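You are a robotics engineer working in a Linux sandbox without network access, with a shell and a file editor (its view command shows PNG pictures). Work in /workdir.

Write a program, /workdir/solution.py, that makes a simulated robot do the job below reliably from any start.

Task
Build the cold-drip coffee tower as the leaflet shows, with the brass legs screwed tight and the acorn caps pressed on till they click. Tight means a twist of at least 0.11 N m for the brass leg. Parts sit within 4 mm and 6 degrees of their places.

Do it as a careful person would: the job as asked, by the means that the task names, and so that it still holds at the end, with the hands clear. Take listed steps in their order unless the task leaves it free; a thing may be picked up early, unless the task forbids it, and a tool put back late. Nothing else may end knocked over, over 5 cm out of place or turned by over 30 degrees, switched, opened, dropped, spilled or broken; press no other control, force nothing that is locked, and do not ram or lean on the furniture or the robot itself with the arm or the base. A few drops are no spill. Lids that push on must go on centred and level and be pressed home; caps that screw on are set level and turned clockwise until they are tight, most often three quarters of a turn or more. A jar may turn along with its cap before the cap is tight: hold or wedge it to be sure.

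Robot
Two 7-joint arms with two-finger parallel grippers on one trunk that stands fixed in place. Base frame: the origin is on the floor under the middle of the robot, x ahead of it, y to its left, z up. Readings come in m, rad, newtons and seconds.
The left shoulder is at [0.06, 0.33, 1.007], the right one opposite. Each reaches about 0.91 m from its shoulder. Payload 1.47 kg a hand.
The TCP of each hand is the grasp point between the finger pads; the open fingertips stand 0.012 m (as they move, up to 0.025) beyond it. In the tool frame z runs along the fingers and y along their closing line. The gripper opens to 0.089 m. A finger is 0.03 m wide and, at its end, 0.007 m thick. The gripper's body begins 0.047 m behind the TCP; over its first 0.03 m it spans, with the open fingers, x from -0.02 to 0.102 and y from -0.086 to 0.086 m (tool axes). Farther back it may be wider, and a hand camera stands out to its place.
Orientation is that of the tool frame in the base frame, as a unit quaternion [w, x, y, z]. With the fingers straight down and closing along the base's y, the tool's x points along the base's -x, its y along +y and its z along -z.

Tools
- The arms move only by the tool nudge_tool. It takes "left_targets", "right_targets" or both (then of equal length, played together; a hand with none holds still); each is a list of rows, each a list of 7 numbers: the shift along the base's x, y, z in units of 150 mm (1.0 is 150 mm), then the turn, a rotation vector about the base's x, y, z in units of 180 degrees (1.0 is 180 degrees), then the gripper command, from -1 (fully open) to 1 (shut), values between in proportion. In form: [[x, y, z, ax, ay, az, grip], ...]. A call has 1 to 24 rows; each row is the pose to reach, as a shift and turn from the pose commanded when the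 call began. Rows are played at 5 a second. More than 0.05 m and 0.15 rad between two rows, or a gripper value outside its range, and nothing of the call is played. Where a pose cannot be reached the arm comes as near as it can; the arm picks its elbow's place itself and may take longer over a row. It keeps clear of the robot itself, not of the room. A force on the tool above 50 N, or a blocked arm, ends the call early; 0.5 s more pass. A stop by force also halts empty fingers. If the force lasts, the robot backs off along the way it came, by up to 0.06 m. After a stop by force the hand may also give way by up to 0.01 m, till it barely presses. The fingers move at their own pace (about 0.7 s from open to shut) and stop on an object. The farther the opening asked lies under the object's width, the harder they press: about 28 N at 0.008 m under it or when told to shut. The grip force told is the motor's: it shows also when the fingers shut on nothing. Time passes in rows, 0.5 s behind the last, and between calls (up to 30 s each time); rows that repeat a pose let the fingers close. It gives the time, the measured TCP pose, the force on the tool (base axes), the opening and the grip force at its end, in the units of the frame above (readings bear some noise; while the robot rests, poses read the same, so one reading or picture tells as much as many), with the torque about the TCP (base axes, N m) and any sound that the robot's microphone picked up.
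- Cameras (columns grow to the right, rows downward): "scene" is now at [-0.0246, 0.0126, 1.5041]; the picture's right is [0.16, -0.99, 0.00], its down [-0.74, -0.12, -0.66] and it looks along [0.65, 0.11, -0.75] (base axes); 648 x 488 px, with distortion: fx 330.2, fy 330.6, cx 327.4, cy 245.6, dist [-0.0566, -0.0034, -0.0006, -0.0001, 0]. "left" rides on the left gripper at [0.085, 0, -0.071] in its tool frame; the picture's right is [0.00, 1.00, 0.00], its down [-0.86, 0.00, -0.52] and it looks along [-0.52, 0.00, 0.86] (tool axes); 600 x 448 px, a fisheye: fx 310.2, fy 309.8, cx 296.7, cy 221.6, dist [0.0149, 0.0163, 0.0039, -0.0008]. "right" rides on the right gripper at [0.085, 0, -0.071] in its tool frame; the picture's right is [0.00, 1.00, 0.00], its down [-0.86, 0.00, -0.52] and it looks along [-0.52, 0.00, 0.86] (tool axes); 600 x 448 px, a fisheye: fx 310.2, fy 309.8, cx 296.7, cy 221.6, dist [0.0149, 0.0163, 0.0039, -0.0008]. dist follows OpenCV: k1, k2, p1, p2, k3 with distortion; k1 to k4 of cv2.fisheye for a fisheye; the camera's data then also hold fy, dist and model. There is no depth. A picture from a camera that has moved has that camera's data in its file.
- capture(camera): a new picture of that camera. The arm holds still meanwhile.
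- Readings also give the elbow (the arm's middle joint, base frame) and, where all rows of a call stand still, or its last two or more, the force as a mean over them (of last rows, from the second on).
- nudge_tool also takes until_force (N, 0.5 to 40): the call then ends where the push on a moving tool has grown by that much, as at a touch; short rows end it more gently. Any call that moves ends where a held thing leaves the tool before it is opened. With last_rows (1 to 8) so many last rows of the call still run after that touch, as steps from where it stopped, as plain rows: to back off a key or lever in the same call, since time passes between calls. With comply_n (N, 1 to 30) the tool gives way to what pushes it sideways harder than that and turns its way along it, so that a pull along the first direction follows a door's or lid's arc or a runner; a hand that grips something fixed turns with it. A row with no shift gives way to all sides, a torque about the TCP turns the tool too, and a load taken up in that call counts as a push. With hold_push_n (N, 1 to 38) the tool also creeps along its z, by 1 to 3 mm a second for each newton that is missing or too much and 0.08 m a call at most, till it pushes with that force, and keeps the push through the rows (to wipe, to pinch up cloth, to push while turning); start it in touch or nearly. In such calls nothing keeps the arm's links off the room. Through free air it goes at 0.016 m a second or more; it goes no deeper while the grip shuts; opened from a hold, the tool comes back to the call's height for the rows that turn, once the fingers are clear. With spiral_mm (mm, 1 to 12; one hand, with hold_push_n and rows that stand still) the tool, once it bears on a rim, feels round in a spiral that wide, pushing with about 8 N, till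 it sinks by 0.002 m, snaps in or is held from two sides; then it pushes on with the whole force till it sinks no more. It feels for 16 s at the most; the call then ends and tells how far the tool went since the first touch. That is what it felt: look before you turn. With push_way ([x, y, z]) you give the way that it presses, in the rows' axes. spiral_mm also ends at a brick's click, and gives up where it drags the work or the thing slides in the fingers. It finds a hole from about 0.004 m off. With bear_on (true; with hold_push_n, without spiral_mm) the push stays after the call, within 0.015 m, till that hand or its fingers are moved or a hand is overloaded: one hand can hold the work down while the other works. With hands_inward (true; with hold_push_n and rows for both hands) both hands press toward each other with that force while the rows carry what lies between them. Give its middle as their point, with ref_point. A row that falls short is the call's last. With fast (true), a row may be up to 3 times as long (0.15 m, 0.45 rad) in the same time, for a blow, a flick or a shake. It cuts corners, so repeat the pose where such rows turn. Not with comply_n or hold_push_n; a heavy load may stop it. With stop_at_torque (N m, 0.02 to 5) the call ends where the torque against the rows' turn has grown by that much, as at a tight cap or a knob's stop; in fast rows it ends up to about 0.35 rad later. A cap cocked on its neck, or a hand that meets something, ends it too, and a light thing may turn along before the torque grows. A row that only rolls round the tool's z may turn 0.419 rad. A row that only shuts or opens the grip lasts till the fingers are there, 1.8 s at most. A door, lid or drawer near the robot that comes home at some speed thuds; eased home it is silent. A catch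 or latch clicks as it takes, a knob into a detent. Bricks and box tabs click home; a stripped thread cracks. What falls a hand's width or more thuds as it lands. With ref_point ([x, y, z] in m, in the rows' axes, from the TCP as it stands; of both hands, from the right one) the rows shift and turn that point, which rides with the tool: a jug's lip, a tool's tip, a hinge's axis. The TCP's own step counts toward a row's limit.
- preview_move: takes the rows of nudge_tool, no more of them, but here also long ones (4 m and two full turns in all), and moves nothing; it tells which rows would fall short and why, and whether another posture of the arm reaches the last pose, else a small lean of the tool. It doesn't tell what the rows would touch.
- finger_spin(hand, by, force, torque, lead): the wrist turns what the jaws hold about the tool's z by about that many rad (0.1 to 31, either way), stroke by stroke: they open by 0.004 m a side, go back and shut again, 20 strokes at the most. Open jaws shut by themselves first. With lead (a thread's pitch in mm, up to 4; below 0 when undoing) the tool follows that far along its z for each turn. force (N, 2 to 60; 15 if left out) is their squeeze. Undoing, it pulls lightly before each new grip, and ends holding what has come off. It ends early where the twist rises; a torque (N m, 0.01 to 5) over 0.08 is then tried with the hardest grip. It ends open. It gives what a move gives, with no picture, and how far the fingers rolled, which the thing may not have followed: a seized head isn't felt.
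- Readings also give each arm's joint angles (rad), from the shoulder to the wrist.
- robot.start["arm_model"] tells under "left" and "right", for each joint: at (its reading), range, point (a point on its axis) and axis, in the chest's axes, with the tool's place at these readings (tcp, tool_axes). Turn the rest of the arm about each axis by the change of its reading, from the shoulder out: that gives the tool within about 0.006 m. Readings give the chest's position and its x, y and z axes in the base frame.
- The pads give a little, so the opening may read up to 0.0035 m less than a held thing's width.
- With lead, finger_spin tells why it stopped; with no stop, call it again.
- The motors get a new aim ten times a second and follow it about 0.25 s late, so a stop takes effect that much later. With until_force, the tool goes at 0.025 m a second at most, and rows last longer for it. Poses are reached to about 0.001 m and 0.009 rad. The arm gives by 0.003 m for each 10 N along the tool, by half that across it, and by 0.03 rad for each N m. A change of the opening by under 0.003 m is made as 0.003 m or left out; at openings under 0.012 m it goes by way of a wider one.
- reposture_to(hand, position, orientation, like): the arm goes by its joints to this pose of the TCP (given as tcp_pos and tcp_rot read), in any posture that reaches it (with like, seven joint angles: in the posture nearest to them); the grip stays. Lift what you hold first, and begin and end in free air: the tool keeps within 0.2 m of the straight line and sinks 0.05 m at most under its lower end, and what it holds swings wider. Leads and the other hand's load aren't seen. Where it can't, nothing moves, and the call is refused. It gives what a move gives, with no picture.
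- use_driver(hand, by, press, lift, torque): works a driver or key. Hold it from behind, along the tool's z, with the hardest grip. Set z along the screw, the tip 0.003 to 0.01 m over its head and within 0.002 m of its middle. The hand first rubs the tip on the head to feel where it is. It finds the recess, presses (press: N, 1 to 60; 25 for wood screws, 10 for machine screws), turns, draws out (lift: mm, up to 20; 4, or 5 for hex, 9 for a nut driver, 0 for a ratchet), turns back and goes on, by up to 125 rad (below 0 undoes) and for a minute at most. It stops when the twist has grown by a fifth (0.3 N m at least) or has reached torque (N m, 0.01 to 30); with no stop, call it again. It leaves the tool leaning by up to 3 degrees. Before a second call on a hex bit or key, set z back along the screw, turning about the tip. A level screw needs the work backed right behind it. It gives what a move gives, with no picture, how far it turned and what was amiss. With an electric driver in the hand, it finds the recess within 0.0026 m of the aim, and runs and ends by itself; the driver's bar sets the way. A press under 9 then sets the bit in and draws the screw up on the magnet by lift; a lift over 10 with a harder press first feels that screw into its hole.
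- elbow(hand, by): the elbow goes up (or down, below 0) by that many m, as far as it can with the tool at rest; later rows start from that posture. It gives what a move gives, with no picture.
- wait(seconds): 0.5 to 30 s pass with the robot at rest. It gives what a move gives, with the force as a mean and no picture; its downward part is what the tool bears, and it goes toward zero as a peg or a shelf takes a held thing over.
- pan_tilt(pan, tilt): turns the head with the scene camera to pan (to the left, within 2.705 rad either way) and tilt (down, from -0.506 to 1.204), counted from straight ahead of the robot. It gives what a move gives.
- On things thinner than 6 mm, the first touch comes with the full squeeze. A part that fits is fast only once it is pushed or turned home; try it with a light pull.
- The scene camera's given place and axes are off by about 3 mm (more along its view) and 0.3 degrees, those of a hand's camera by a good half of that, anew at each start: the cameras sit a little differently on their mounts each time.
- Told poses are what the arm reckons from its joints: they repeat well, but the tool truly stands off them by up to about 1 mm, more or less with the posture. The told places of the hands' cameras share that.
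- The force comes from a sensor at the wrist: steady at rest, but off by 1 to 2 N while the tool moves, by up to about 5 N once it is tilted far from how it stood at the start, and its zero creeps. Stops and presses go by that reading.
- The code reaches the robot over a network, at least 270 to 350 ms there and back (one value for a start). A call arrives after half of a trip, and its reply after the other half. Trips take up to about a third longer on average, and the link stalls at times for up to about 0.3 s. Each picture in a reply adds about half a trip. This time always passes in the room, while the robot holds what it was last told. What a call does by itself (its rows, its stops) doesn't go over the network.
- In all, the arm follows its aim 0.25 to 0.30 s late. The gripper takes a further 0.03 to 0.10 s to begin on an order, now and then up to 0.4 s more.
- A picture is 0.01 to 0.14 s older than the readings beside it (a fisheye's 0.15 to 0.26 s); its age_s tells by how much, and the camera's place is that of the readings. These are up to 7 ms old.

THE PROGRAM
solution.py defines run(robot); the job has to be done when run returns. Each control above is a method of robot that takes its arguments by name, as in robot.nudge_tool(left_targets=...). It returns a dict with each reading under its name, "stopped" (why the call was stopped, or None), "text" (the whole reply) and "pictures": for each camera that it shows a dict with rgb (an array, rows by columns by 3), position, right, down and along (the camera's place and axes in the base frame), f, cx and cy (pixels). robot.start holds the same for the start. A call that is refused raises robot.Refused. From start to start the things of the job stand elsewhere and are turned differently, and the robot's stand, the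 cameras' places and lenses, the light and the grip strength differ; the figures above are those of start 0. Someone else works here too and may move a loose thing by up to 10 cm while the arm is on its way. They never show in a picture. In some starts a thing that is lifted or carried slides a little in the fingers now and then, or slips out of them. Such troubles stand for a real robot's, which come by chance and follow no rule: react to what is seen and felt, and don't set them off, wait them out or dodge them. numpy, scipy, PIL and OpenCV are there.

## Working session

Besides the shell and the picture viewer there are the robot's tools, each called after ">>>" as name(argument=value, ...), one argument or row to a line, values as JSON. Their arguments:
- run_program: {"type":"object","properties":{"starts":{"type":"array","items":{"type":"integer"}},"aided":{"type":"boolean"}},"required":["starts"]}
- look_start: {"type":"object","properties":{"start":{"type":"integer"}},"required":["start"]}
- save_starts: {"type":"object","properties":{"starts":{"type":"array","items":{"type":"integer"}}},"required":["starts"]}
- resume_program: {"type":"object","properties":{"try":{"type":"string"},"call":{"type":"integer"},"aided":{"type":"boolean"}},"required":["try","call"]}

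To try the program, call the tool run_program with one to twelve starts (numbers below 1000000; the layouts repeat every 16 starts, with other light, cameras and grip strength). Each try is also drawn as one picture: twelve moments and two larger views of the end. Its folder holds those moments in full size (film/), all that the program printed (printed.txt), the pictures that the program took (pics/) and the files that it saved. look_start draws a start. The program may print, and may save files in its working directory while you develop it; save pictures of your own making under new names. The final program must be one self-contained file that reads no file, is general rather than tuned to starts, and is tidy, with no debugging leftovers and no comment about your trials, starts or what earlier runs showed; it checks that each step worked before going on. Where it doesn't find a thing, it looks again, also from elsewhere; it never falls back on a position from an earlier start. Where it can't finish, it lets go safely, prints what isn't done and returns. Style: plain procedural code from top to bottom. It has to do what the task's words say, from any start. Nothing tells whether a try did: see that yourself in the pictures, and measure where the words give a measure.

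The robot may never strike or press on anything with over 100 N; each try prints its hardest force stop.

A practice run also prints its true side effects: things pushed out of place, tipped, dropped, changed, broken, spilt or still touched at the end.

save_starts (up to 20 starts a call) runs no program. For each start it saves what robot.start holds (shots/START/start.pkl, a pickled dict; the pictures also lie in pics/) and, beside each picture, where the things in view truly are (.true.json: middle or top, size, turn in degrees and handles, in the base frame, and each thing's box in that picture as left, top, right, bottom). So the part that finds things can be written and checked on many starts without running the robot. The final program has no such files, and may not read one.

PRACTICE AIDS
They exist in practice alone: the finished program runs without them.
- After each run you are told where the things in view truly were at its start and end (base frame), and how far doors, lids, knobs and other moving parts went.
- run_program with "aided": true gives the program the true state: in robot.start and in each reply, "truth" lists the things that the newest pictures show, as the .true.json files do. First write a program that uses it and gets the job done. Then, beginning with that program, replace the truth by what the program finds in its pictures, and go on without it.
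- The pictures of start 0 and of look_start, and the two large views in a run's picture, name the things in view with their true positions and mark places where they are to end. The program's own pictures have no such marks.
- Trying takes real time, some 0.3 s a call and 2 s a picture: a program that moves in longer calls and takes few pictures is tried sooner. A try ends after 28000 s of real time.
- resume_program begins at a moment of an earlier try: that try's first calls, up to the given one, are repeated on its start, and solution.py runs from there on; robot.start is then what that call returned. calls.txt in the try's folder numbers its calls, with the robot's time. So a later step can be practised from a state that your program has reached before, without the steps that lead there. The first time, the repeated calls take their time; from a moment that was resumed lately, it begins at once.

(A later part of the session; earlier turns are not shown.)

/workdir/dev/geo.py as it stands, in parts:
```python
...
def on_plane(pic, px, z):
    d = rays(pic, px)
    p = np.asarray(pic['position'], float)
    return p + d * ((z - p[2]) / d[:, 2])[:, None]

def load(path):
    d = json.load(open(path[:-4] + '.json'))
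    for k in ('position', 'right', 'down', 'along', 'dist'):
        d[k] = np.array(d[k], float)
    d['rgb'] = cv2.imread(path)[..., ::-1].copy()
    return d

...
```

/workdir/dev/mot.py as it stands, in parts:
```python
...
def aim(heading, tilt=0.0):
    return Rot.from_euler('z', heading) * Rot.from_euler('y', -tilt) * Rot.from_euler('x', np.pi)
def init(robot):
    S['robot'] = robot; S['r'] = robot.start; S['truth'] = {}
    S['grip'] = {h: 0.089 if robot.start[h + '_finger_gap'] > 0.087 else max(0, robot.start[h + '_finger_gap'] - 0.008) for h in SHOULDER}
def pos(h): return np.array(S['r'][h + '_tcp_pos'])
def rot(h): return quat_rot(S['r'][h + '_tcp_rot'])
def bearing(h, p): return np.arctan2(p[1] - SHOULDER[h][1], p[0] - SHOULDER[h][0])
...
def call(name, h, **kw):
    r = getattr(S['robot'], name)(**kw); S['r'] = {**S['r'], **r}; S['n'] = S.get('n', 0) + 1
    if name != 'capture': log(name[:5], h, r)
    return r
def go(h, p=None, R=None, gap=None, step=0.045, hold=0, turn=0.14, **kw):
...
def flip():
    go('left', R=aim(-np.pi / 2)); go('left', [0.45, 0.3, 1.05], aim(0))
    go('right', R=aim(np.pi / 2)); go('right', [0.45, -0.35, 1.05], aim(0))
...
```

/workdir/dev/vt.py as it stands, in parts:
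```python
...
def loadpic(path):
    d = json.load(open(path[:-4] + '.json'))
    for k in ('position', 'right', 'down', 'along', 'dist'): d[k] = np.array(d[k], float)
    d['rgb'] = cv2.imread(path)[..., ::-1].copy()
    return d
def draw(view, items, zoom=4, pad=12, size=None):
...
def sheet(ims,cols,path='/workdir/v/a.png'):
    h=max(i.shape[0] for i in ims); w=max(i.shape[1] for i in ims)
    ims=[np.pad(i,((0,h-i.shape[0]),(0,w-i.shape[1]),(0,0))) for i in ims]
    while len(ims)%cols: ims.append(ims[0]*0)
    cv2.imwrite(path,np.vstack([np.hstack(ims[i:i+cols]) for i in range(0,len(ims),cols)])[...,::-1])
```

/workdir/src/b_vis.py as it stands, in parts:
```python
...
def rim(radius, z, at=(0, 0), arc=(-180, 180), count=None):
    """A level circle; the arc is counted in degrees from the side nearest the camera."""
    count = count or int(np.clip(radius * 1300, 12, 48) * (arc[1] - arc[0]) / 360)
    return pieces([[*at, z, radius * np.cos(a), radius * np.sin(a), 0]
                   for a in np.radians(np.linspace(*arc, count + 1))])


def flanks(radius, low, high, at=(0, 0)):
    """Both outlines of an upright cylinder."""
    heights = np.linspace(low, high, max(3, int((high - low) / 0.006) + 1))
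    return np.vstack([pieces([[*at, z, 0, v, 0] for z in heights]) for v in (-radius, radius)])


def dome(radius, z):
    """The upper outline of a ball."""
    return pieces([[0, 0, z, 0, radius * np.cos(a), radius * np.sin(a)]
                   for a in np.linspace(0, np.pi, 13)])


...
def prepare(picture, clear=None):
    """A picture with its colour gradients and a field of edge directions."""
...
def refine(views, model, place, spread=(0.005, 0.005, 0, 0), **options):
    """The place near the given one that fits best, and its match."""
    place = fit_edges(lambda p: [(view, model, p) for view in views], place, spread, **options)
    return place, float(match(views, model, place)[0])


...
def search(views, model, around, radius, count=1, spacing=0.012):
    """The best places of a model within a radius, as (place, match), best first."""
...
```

View /workdir/runs/011_start5/film.png

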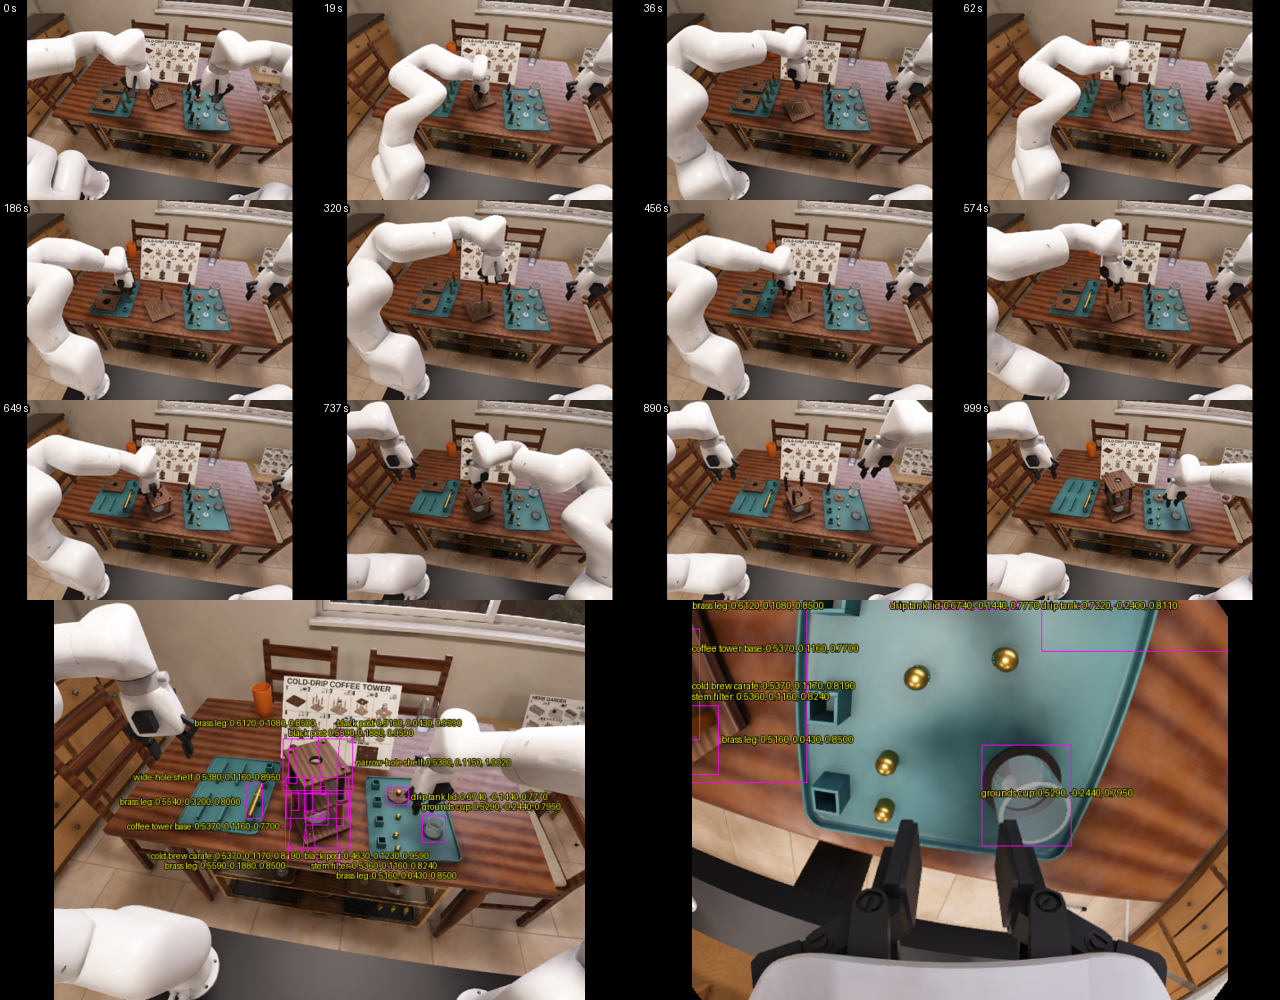

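```bash
cd /workdir; sed 's/stopped in row \([0-9]*\) ([a-z]* hand): the force on the tool changed by as much as was asked.*/STOP\1/; s/ J\[[^]]*\]//; s/ T\[[^]]*\]//; s/nudge //' runs/011_start5/printed.txt | cut -c1-200 | sed -n '176,$p' | grep -B1 -A1 "STOP\|height\|off \|first touch\|tilt 0\.\|heard\|shelf\|cup \[" | grep -v "^--\|black post \[0.[4-7][0-9]*, -" | head -120; python3 - <<'E'
import json,glob
last=None
for f in sorted(glob.glob('/workdir/runs/011_start5/pics/*.true.json')):
    for t in json.load(open(f)):
        if t['name']=='grounds cup' and t['centre']!=last: last=t['centre']; print(f,last)
E
ls runs/011_start5/pics | head -20
```

```text
   height over seat 1.5
172  606.6 r p[537.0, 116.3, 861.8] F[-0.9, 0.1, 0.5] gap70.5 g0.0  
188  633.2 l p[481.5, 454.9, 969.5] F[-0.4, -0.1, -1.4] gap38.9 g27.5  
       wide-hole shelf [0.527, 0.457] [0.946, 0.958] yaw -89.0 tilt 0
off 0.0431 0.04554843575799287 0.04555000000000001
190  635.3 l p[500.2, 359.9, 986.4] F[-0.5, 0.0, -0.7] gap38.9 g27.9  
193  640.9 l p[511.8, 153.2, 953.9] F[-0.3, 0.0, -0.8] gap38.9 g27.7  
195  647.1 l p[511.8, 153.0, 913.7] F[-1.0, 0.1, 1.0] gap38.9 g27.9 STOP23
196  648.7 l p[511.5, 153.5, 913.7] F[-0.9, -0.6, 0.5] gap38.9 g27.5  
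   height over seat 0.2
197  650.0 l p[511.6, 153.5, 913.7] F[-0.6, -0.1, 0.4] gap53.2 g0.1  
198  652.0 l p[511.6, 153.4, 963.9] F[-0.5, 0.3, 0.6] gap53.2 g0.0  
       wide-hole shelf [0.538, 0.116] [0.889, 0.901] yaw -146.0 tilt 0
200  653.9 l p[511.8, 153.8, 1014.7] F[-0.3, 0.0, 0.2] gap53.2 g0.0  
201  657.0 l p[420.7, 419.0, 1100.7] F[-0.6, 0.4, 0.6] gap53.2 g0.1  
cup tilt 0.06
203  660.5 r p[499.3, -202.0, 1101.0] F[-0.5, -0.2, 0.2] gap70.5 g0.0  
220  690.5 r p[537.3, 116.7, 944.5] F[-1.0, -0.1, 0.2] gap0.0 g23.0  
   height over seat -4.0
221  692.3 r p[537.3, 116.7, 944.5] F[-1.0, -0.2, 0.3] gap69.9 g0.0  
222  694.2 r p[537.1, 116.5, 994.7] F[-0.6, 0.2, 0.4] gap69.9 g0.1  
       grounds cup [0.529, -0.244] [0.761, 0.829] yaw -84.0 tilt 0
224  696.1 r p[536.3, 116.2, 1039.0] F[-0.6, -0.2, -0.3] gap69.9 g0.0  
225  699.6 r p[420.0, -420.3, 1101.1] F[-0.9, 0.0, 0.1] gap69.9 g0.0  
filter tilt 0.16
227  702.3 r p[500.7, -199.1, 1100.3] F[-0.3, -0.3, 0.1] gap35.1 g0.0  
246  738.7 r p[536.8, 115.6, 979.7] F[-0.7, 0.2, -0.1] gap13.5 g28.2  
   height over seat -4.3
247  740.0 r p[536.9, 115.6, 979.8] F[-0.7, 0.2, 0.4] gap35.1 g0.0  ['heard: thud']
248  741.9 r p[536.6, 115.3, 1029.3] F[-0.5, 0.0, 0.2] gap35.1 g0.0  
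251  747.6 r p[419.8, -420.2, 1100.2] F[-0.8, -0.1, 0.4] gap35.1 g0.1  
post tilt 0.46
253  750.3 r p[500.0, -199.5, 1100.5] F[0.0, -0.2, 0.4] gap40.5 g0.1  
267  774.3 r p[558.8, 188.1, 1023.5] F[-0.3, 0.3, 0.3] gap18.1 g28.2  
269  777.6 r p[558.7, 188.5, 1012.4] F[0.3, -0.4, 0.5] gap18.1 g28.1 STOP9
270  779.1 r p[557.9, 188.2, 1013.1] F[0.8, 0.4, 1.7] gap18.1 g28.3  
   height over seat 19.0
       black post [0.557, 0.188] [0.92, 1.036] yaw -68.0 tilt 0
272  798.8 r p[559.5, 186.4, 994.3] F[1.5, 2.8, 6.8] gap17.5 g28.1  ['the right tool went since the first touch: [0.0009, -0.0019, -0.0002]']
273  800.3 r p[559.4, 186.4, 994.3] F[1.5, 2.6, 6.8] gap17.5 g28.2  
   height over seat 0.2
274  802.1 r p[559.3, 186.2, 994.3] F[-0.5, 0.3, 0.5] gap40.5 g0.1  
277  806.3 r p[559.8, 182.9, 1130.4] F[-0.3, 0.2, 0.8] gap40.5 g0.1  
post tilt 0.4
278  809.2 r p[500.2, -200.0, 1130.3] F[-0.1, -0.1, 0.4] gap40.5 g0.1  
293  834.1 r p[612.6, 108.5, 1023.7] F[-0.3, 0.4, 0.1] gap17.5 g27.4  
295  839.3 r p[612.2, 108.5, 994.0] F[0.6, -0.6, 1.1] gap17.5 g27.5 STOP17
296  840.8 r p[612.3, 108.0, 994.0] F[0.2, -0.9, 0.6] gap17.5 g28.6  
   height over seat 0.1
297  842.1 r p[612.2, 109.0, 993.9] F[-0.1, 0.3, 0.4] gap40.5 g0.1  
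300  846.0 r p[611.9, 108.4, 1129.4] F[-0.5, 0.0, 0.7] gap40.5 g0.0  
post tilt 0.08
301  849.4 r p[500.5, -198.2, 1129.7] F[-0.4, -0.4, -0.2] gap40.5 g0.0  
319  880.6 r p[461.8, 124.0, 987.7] F[-0.6, 0.3, 1.5] gap17.5 g27.8  
   height over seat -3.4
320  882.0 r p[461.7, 123.4, 986.8] F[-0.3, 0.1, 0.0] gap40.5 g0.0  
323  886.2 r p[461.9, 122.8, 1130.6] F[-0.6, 0.0, 0.0] gap40.5 g0.1  
post tilt 0.16
324  889.6 r p[500.4, -198.5, 1129.8] F[-0.4, -0.3, 0.0] gap40.5 g0.0  
338  915.4 r p[515.0, 43.5, 1021.6] F[-0.2, 0.0, -0.2] gap17.3 g28.1  
340  920.6 r p[516.0, 44.3, 992.2] F[-0.3, 0.0, 0.6] gap17.3 g27.4 STOP17
341  922.2 r p[516.0, 44.3, 992.2] F[-0.4, 0.0, 0.2] gap17.3 g28.2  
   height over seat 0.1
342  923.5 r p[516.0, 44.4, 992.2] F[-0.3, 0.1, 0.1] gap40.5 g0.1  
357  948.4 l p[651.5, 458.4, 969.5] F[-0.3, 0.5, -0.8] gap47.3 g28.0  
       narrow-hole shelf [0.693, 0.459] [0.947, 0.959] yaw -89.0 tilt 0
off 0.03725 0.04150433712276343 0.04135
359  951.0 l p[500.0, 359.7, 1080.2] F[-0.4, 0.1, -0.2] gap47.3 g28.0  
362  956.6 l p[514.3, 150.1, 1047.8] F[-0.2, 0.0, -0.3] gap47.3 g27.8  
364  961.5 l p[514.6, 149.2, 1022.4] F[-0.3, 0.4, 0.8] gap47.3 g28.2 STOP17
365  963.0 l p[514.6, 149.1, 1022.4] F[-0.6, 0.5, 0.8] gap47.3 g27.7  
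   height over seat 4.7
       narrow-hole shelf [0.538, 0.115] [0.996, 1.008] yaw -146.0 tilt 0
367  981.2 l p[515.3, 149.3, 1022.2] F[-1.7, 1.2, 7.7] gap47.3 g27.8  ['the left tool went since the first touch: [0.0003, 0.0003, -0.0001]']
368  982.7 l p[515.3, 149.3, 1022.2] F[-1.7, 0.9, 7.8] gap47.3 g27.9  
   height over seat 4.5
369  984.5 l p[515.4, 149.0, 1022.2] F[-0.9, 0.5, 1.3] gap47.3 g28.2 STOP5
370  986.2 l p[514.2, 149.1, 1022.2] F[-0.6, 0.3, 0.5] gap47.3 g27.7  
   height over seat 4.5
371  987.5 l p[514.2, 149.0, 1022.3] F[-0.3, 0.1, 0.9] gap64.5 g0.1  
372  989.4 l p[514.6, 149.1, 1072.4] F[-0.7, 0.3, 0.8] gap64.5 g0.0  
       narrow-hole shelf [0.538, 0.115] [0.996, 1.008] yaw -146.0 tilt 0
374  991.1 l p[514.7, 149.5, 1109.3] F[-0.9, 0.2, 0.2] gap64.5 g0.1  
  File "solution.py", line 321, in run
    st_shelf('narrow-hole shelf',0.0095,0.995,0.022); st_caps(); st_tank(); st_lid(); shot('scene'); print('END')
                                                      ~~~~~~~^^
000_left.json
000_left.png
000_right.json
000_right.png
000_scene.json
000_scene.png
007_scene.json
007_scene.png
017_scene.json
017_scene.png
018_scene.json
018_scene.png
021_left.json
021_left.png
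025_left.json
025_left.png
030_left.json
030_left.png
036_left.json
036_left.png
```

```bash
cd /workdir; grep -n "" runs/011_start5/calls.txt | sed -n '152,158p;200,212p' | cut -c1-100; ls runs/011_start5/pics/*.png | xargs -n1 basename | tr '\n' ' '
```

```text
152:152 574.4 s nudge_tool
153:153 577.0 s nudge_tool
154:154 577.4 s capture
155:155 579.2 s nudge_tool
156:156 581.1 s nudge_tool
157:157 581.4 s capture
158:158 583.3 s nudge_tool
200:200 653.9 s nudge_tool
201:201 657.0 s nudge_tool
202:202 657.4 s capture
203:203 660.5 s nudge_tool
204:204 663.0 s nudge_tool
205:205 665.6 s nudge_tool
206:206 666.0 s capture
207:207 668.2 s nudge_tool
208:208 669.8 s nudge_tool
209:209 670.2 s capture
210:210 672.2 s nudge_tool
211:211 673.5 s nudge_tool
212:212 675.6 s nudge_tool
000_left.png 000_right.png 000_scene.png 007_scene.png 017_scene.png 018_scene.png 021_left.png 025_left.png 030_left.png 036_left.png 044_left.png 052_left.png 056_left.png 060_left.png 064_left.png 070_left.png 077_left.png 086_left.png 091_left.png 094_left.png 098_left.png 104_left.png 111_left.png 118_left.png 122_left.png 126_left.png 130_left.png 134_left.png 137_left.png 145_left.png 149_left.png 152_left.png 156_left.png 162_left.png 167_left.png 174_left.png 178_scene.png 181_right.png 184_right.png 188_right.png 193_right.png 199_right.png 202_scene.png 205_left.png 208_left.png 212_left.png 214_left.png 219_left.png 225_left.png 228_scene.png 232_right.png 235_right.png 239_right.png 244_right.png 250_right.png 253_scene.png 257_right.png 260_right.png 264_right.png 270_right.png 277_right.png 280_scene.png 284_right.png 286_right.png 290_right.png 296_right.png 299_right.png 305_right.png 310_right.png 313_right.png 317_right.png 323_right.png 329_right.png 334_right.png 337_right.png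 341_right.png 347_right.png 352_right.png 358_right.png 360_right.png 364_right.png 370_right.png 375_right.png 378_scene.png 381_left.png 383_left.png 387_left.png 389_left.png 394_left.png 397_left.png 405_left.png 408_scene.png 411_right.png 
```

```bash
cd /workdir; python3 - <<'E'
import cv2,numpy as np
P='runs/011_start5/pics/'
ims=[cv2.imread(P+n+'.png')[:448,:600] for n in ['178_scene','228_scene','232_right','235_right','181_right','257_right']]
cv2.imwrite('v/a.png',np.vstack([np.hstack(ims[i:i+3]) for i in range(0,6,3)]))
E
```

```text
(no output)
```

View /workdir/v/a.png

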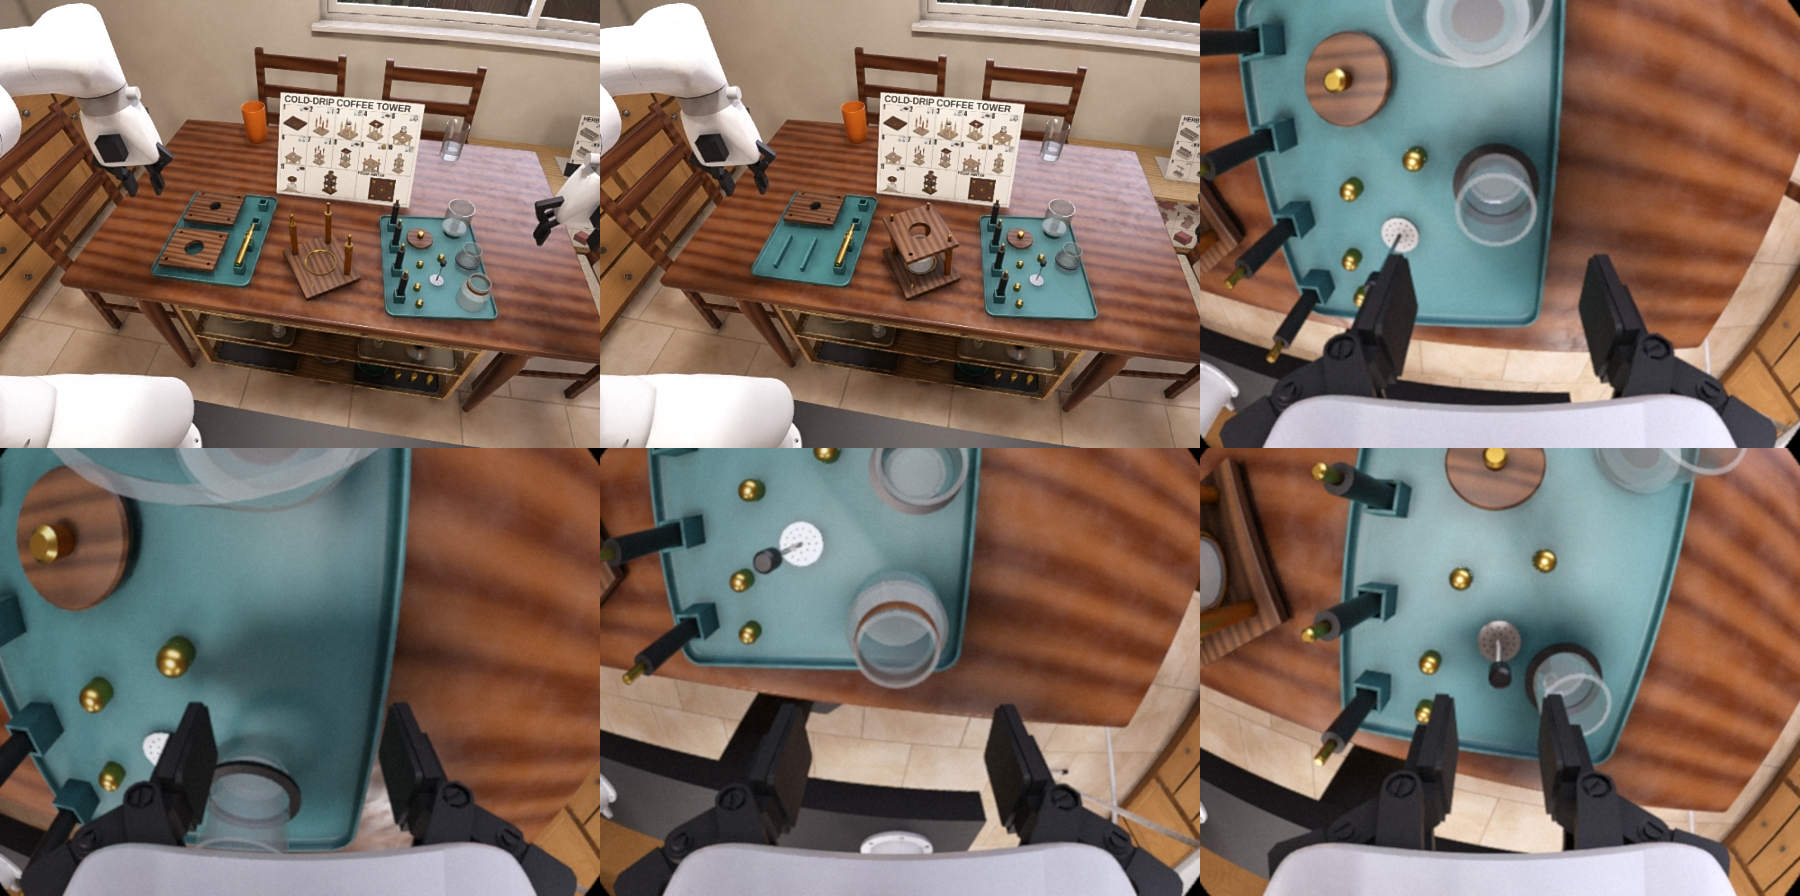

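```bash
cd /workdir; sed -n 1,40p dev/geo.py | grep -n "def "; python3 - <<'E'
exec(open('/workdir/dev/geo.py').read())
import inspect
c=load('runs/011_start5/pics/411_right.png')
print(on_plane(c,np.array([[216,235],[217,182],[252,87],[351,66]],float),0.775).round(4))
E
```

```text
4:def cam_axes(pic):
7:def project(pic, pts):
25:def rays(pic, px):
35:def on_plane(pic, px, z):
40:def load(path):
[[ 0.4687 -0.1424  0.775 ]
 [ 0.5132 -0.1361  0.775 ]
 [ 0.5829 -0.1448  0.775 ]
 [ 0.6129 -0.1986  0.775 ]]
```

```bash
cd /workdir; python3 - <<'E'
import cv2,numpy as np
P='runs/011_start5/pics/'
ims=[cv2.imread(P+n+'.png')[:448,:600] for n in ['021_left','025_left','036_left','284_right','286_right','296_right','205_left','214_left','394_left']]
cv2.imwrite('v/a.png',np.vstack([np.hstack(ims[i:i+3]) for i in range(0,9,3)]))
E
```

```text
(no output)
```

View /workdir/v/a.png

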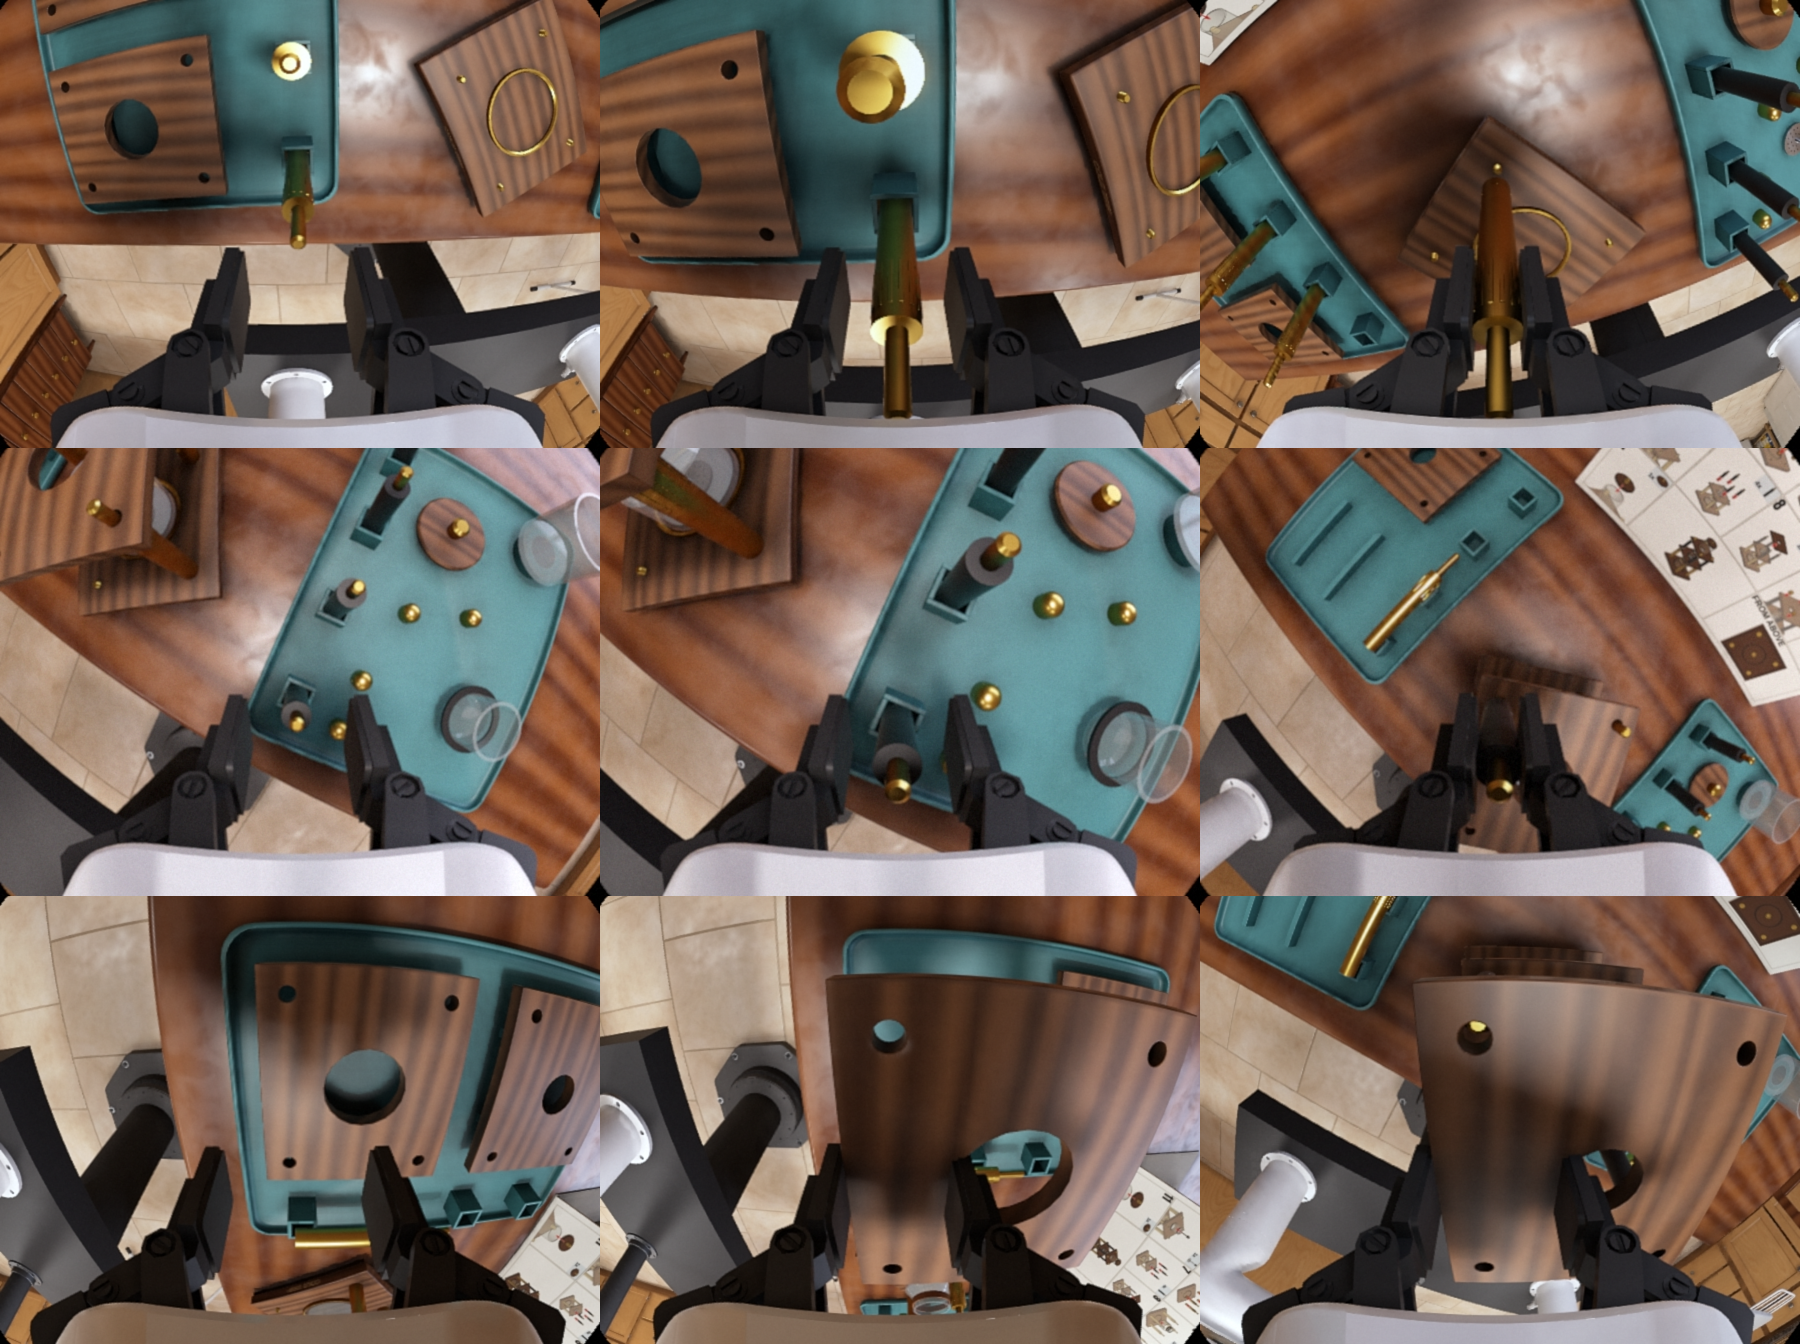

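```bash
cd /workdir; cat > solution.py <<'E'
import numpy as np
E
cat dev/geo.py dev/mot.py dev/mech.py > solution.py; cat >> solution.py <<'E'
def log(*a): pass
def run(robot):
    init(robot); flip(); h='right'
    for p,t in (([0.55,-0.05,1.05],0.0),([0.6,0.1,1.05],0.4)):
        go(h,p,aim(bearing(h,p),t),hold=3); c=pos(h); R0=rot(h)
        def seq(name,steps,n,hold=0):
            nonlocal c
            out=[]
            for d in steps:
                d=np.array(d)/1000; c=c+d
                rows=[[*(float(x) for x in d*(i+1)/n/0.15),0,0,0,-1] for i in range(n)]
                call('nudge_tool',h,right_targets=rows+[rows[-1]]*hold)
                out.append(' '.join('%+.1f'%x for x in (pos(h)-c)*1000)+' r%.0f'%(1000*(rot(h)*R0.inv()).magnitude()))
            print(name,' | '.join(out))
        seq('still',[[0,0,0]]*3,1)
        seq('down',[[0,0,-10]]*6,5)
        seq('y',[[0,0.4,0]]*6+[[0,-0.4,0]]*6,1,1)
        seq('x',[[0.4,0,0]]*6+[[-0.4,0,0]]*6,1,1)
        seq('updown',[[0,0,30],[0,0,-30]]*3,3,2)
        seq('side',[[0,30,0],[0,-30,0]]*3,3,2)
E
```

```text
(no output)
```

>>> run_program(
  starts=[3],
  aided=true,
)

```text
start 3: the program ran to its end; ended at 154 s after 96 calls; force stops 0; side effects: none; picture: runs/012_start3/film.png
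truly, at the start (base frame, m): coffee tower base middle [0.658, 0.083, 0.77], turned -6.0 degrees; wide-hole shelf middle [0.531, 0.413, 0.785], turned -87.0 degrees; narrow-hole shelf middle [0.695, 0.422, 0.785], turned -87.0 degrees; black post middle [0.479, -0.117, 0.819], turned -83.0 degrees; black post middle [0.559, -0.108, 0.819], turned -83.0 degrees; black post middle [0.638, -0.098, 0.819], turned -83.0 degrees; black post middle [0.718, -0.088, 0.819], turned -83.0 degrees; cold brew carafe middle [0.506, -0.293, 0.801], turned -83.0 degrees; grounds cup middle [0.617, -0.29, 0.795], turned -83.0 degrees; stem filter middle [0.552, -0.211, 0.802], turned -83.0 degrees; drip tank middle [0.734, -0.262, 0.811], turned -83.0 degrees; drip tank lid middle [0.685, -0.166, 0.777], turned -83.0 degrees; brass leg middle [0.501, 0.275, 0.832], turned -87.0 degrees; brass leg middle [0.58, 0.28, 0.832], turned -87.0 degrees; brass leg middle [0.66, 0.284, 0.832], turned -87.0 degrees; brass leg middle [0.74, 0.289, 0.832], turned -87.0 degrees
truly, at the end (base frame, m): coffee tower base middle [0.658, 0.083, 0.77], turned -6.0 degrees; wide-hole shelf middle [0.531, 0.413, 0.785], turned -87.0 degrees; narrow-hole shelf middle [0.695, 0.422, 0.785], turned -87.0 degrees; black post middle [0.479, -0.117, 0.819], turned -83.0 degrees; black post middle [0.559, -0.108, 0.819], turned -83.0 degrees; black post middle [0.638, -0.098, 0.819], turned -83.0 degrees; black post middle [0.718, -0.088, 0.819], turned -83.0 degrees; cold brew carafe middle [0.506, -0.293, 0.801], turned -83.0 degrees; grounds cup middle [0.617, -0.29, 0.795], turned -83.0 degrees; stem filter middle [0.552, -0.211, 0.802], turned -83.0 degrees; drip tank middle [0.734, -0.262, 0.811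], turned -83.0 degrees; drip tank lid middle [0.685, -0.166, 0.777], turned -83.0 degrees; brass leg middle [0.501, 0.275, 0.832], turned -87.0 degrees; brass leg middle [0.58, 0.28, 0.832], turned -87.0 degrees; brass leg middle [0.66, 0.284, 0.832], turned -87.0 degrees; brass leg middle [0.74, 0.289, 0.832], turned -87.0 degrees
still +0.1 -0.3 -0.1 r0 | +0.1 -0.3 -0.1 r0 | +0.1 -0.2 -0.1 r0
down +0.0 -0.2 -0.1 r0 | +0.1 -0.3 +0.2 r0 | +0.1 -0.4 -0.8 r0 | +0.4 -0.2 -0.2 r0 | +0.3 -0.2 +0.3 r0 | +0.4 -0.1 -0.1 r0
y +0.3 -0.5 +0.1 r0 | +0.3 -0.9 +0.1 r0 | +0.1 -0.3 -0.1 r0 | +0.1 -0.8 +0.0 r0 | -0.2 -0.2 +0.1 r0 | -0.2 -0.7 +0.1 r0 | -0.2 -0.3 +0.1 r0 | +0.0 -1.0 +0.2 r0 | +0.0 -0.5 +0.2 r0 | +0.0 -0.1 +0.2 r0 | +0.3 -0.7 +0.0 r0 | +0.3 -0.3 +0.0 r0
x -0.1 -0.3 +0.0 r0 | +0.5 -0.2 -0.1 r0 | +0.0 -0.1 +0.0 r0 | -0.4 -0.1 +0.0 r0 | +0.2 +0.1 -0.1 r0 | -0.3 +0.1 +0.0 r0 | +0.1 +0.1 +0.0 r0 | +0.5 +0.1 +0.0 r0 | +0.1 +0.1 +0.1 r0 | +0.5 +0.1 +0.0 r0 | -0.3 -0.1 +0.0 r0 | +0.1 -0.2 -0.1 r0
updown -0.3 -0.3 +0.2 r2 | -0.1 -0.5 -0.2 r2 | -0.2 -0.4 +0.1 r2 | +0.1 -0.4 -0.4 r2 | -0.2 -0.7 +0.0 r2 | +0.1 -0.6 -0.2 r2
side -0.2 -0.4 -0.4 r2 | +0.2 -0.4 +0.2 r2 | +0.3 -0.6 +0.0 r2 | -0.4 -0.3 -0.3 r2 | +0.5 -0.2 -0.3 r2 | +0.0 -0.7 -0.2 r2
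still +0.0 -0.1 +0.0 r3 | +0.0 -0.1 -0.1 r3 | +0.0 -0.1 +0.0 r3
down +0.7 -0.4 -0.5 r3 | +0.3 -0.5 +0.0 r3 | +0.3 -0.6 -0.7 r3 | +0.4 -0.3 +0.0 r3 | +0.5 -0.2 -0.2 r3 | +0.6 +0.0 -0.3 r3
y +0.7 -0.4 +0.2 r3 | +0.7 -0.8 +0.2 r3 | +0.3 +0.0 +0.0 r3 | +0.3 -0.5 +0.0 r3 | +0.1 +0.0 +0.2 r3 | +0.2 -0.5 +0.2 r3 | +0.2 -0.1 +0.2 r3 | +0.3 -0.5 +0.1 r3 | +0.3 -0.1 +0.1 r3 | +0.3 +0.3 +0.1 r3 | +0.3 -0.6 +0.1 r3 | +0.3 -0.1 +0.1 r3
x -0.1 -0.1 +0.1 r3 | +0.9 -1.0 +0.0 r3 | +0.4 -0.9 +0.1 r3 | +0.0 -1.0 +0.1 r3 | +0.6 -0.6 -0.1 r3 | +0.1 -0.6 +0.0 r3 | +0.5 -0.6 +0.0 r3 | +0.9 -0.6 +0.0 r3 | +0.4 -1.0 +0.1 r3 | +0.8 -1.0 +0.0 r3 | -0.1 +0.0 +0.2 r3 | +0.4 +0.0 +0.1 r3
updown +0.1 -0.3 -0.2 r3 | +0.6 +0.1 -0.4 r3 | +0.3 -0.5 -0.3 r3 | +0.1 -0.3 +0.0 r3 | +0.2 -0.4 -0.3 r3 | +0.5 -0.4 -0.6 r3
side +0.4 -0.1 -0.5 r3 | +0.4 -1.0 -0.1 r3 | +0.1 -1.1 -0.3 r3 | +0.2 -0.7 +0.2 r3 | +0.7 -0.6 -0.1 r3 | +0.6 -0.5 -0.3 r3
```

```bash
cd /workdir; cat > /tmp/t.py <<'E'
exec(open('/workdir/dev/vt.py').read())
P='runs/011_start5/pics/'
CAP=np.vstack([dome(0.009,0.012),flanks(0.009,0.001,0.012),rim(0.009,0,arc=(-85,85),count=10)])
v=prepare(loadpic(P+'411_right.png')); v2=prepare(loadpic(P+'235_right.png')); v3=prepare(loadpic(P+'286_right.png'))
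import time; t=time.time()
F=search([v,v2,v3],CAP,np.array([0.54,-0.17,0.761,0]),0.13,count=7); print(time.time()-t)
ims=[]
for p,s in F: print(p.round(4),round(s,2))
for vv in (v,v2,v3):
  for p,s in F[:4]:
    q,s2=refine([vv],CAP,p); print(q.round(4),round(s2,2)); ims.append(draw(vv,[(CAP,q)],size=300))
sheet(ims,4)
E
python3 /tmp/t.py
```

```text
0.7839491367340088
[ 0.5091 -0.1354  0.761   0.    ] 0.53
[ 0.6129 -0.1987  0.761   0.    ] 0.5
[ 0.5819 -0.1432  0.761   0.    ] 0.49
[ 0.4626 -0.1402  0.761   0.    ] 0.37
[ 0.624  -0.0796  0.761   0.    ] 0.3
[ 0.6636 -0.1657  0.761   0.    ] 0.26
[ 0.6493 -0.1555  0.761   0.    ] 0.24
[ 0.5096 -0.1351  0.761   0.    ] 0.9
[ 0.6129 -0.1988  0.761   0.    ] 0.91
[ 0.5823 -0.1443  0.761   0.    ] 0.93
[ 0.4626 -0.1401  0.761   0.    ] 0.88
[ 0.5067 -0.1342  0.761   0.    ] 0.25
[ 0.6117 -0.199   0.761   0.    ] 0.25
[ 0.5813 -0.1425  0.761   0.    ] 0.24
[ 0.4607 -0.1392  0.761   0.    ] 0.07
[ 0.5091 -0.1352  0.761   0.    ] 0.41
[ 0.6125 -0.196   0.761   0.    ] 0.84
[ 0.5816 -0.1406  0.761   0.    ] 0.86
[ 0.4608 -0.1401  0.761   0.    ] 0.31
```

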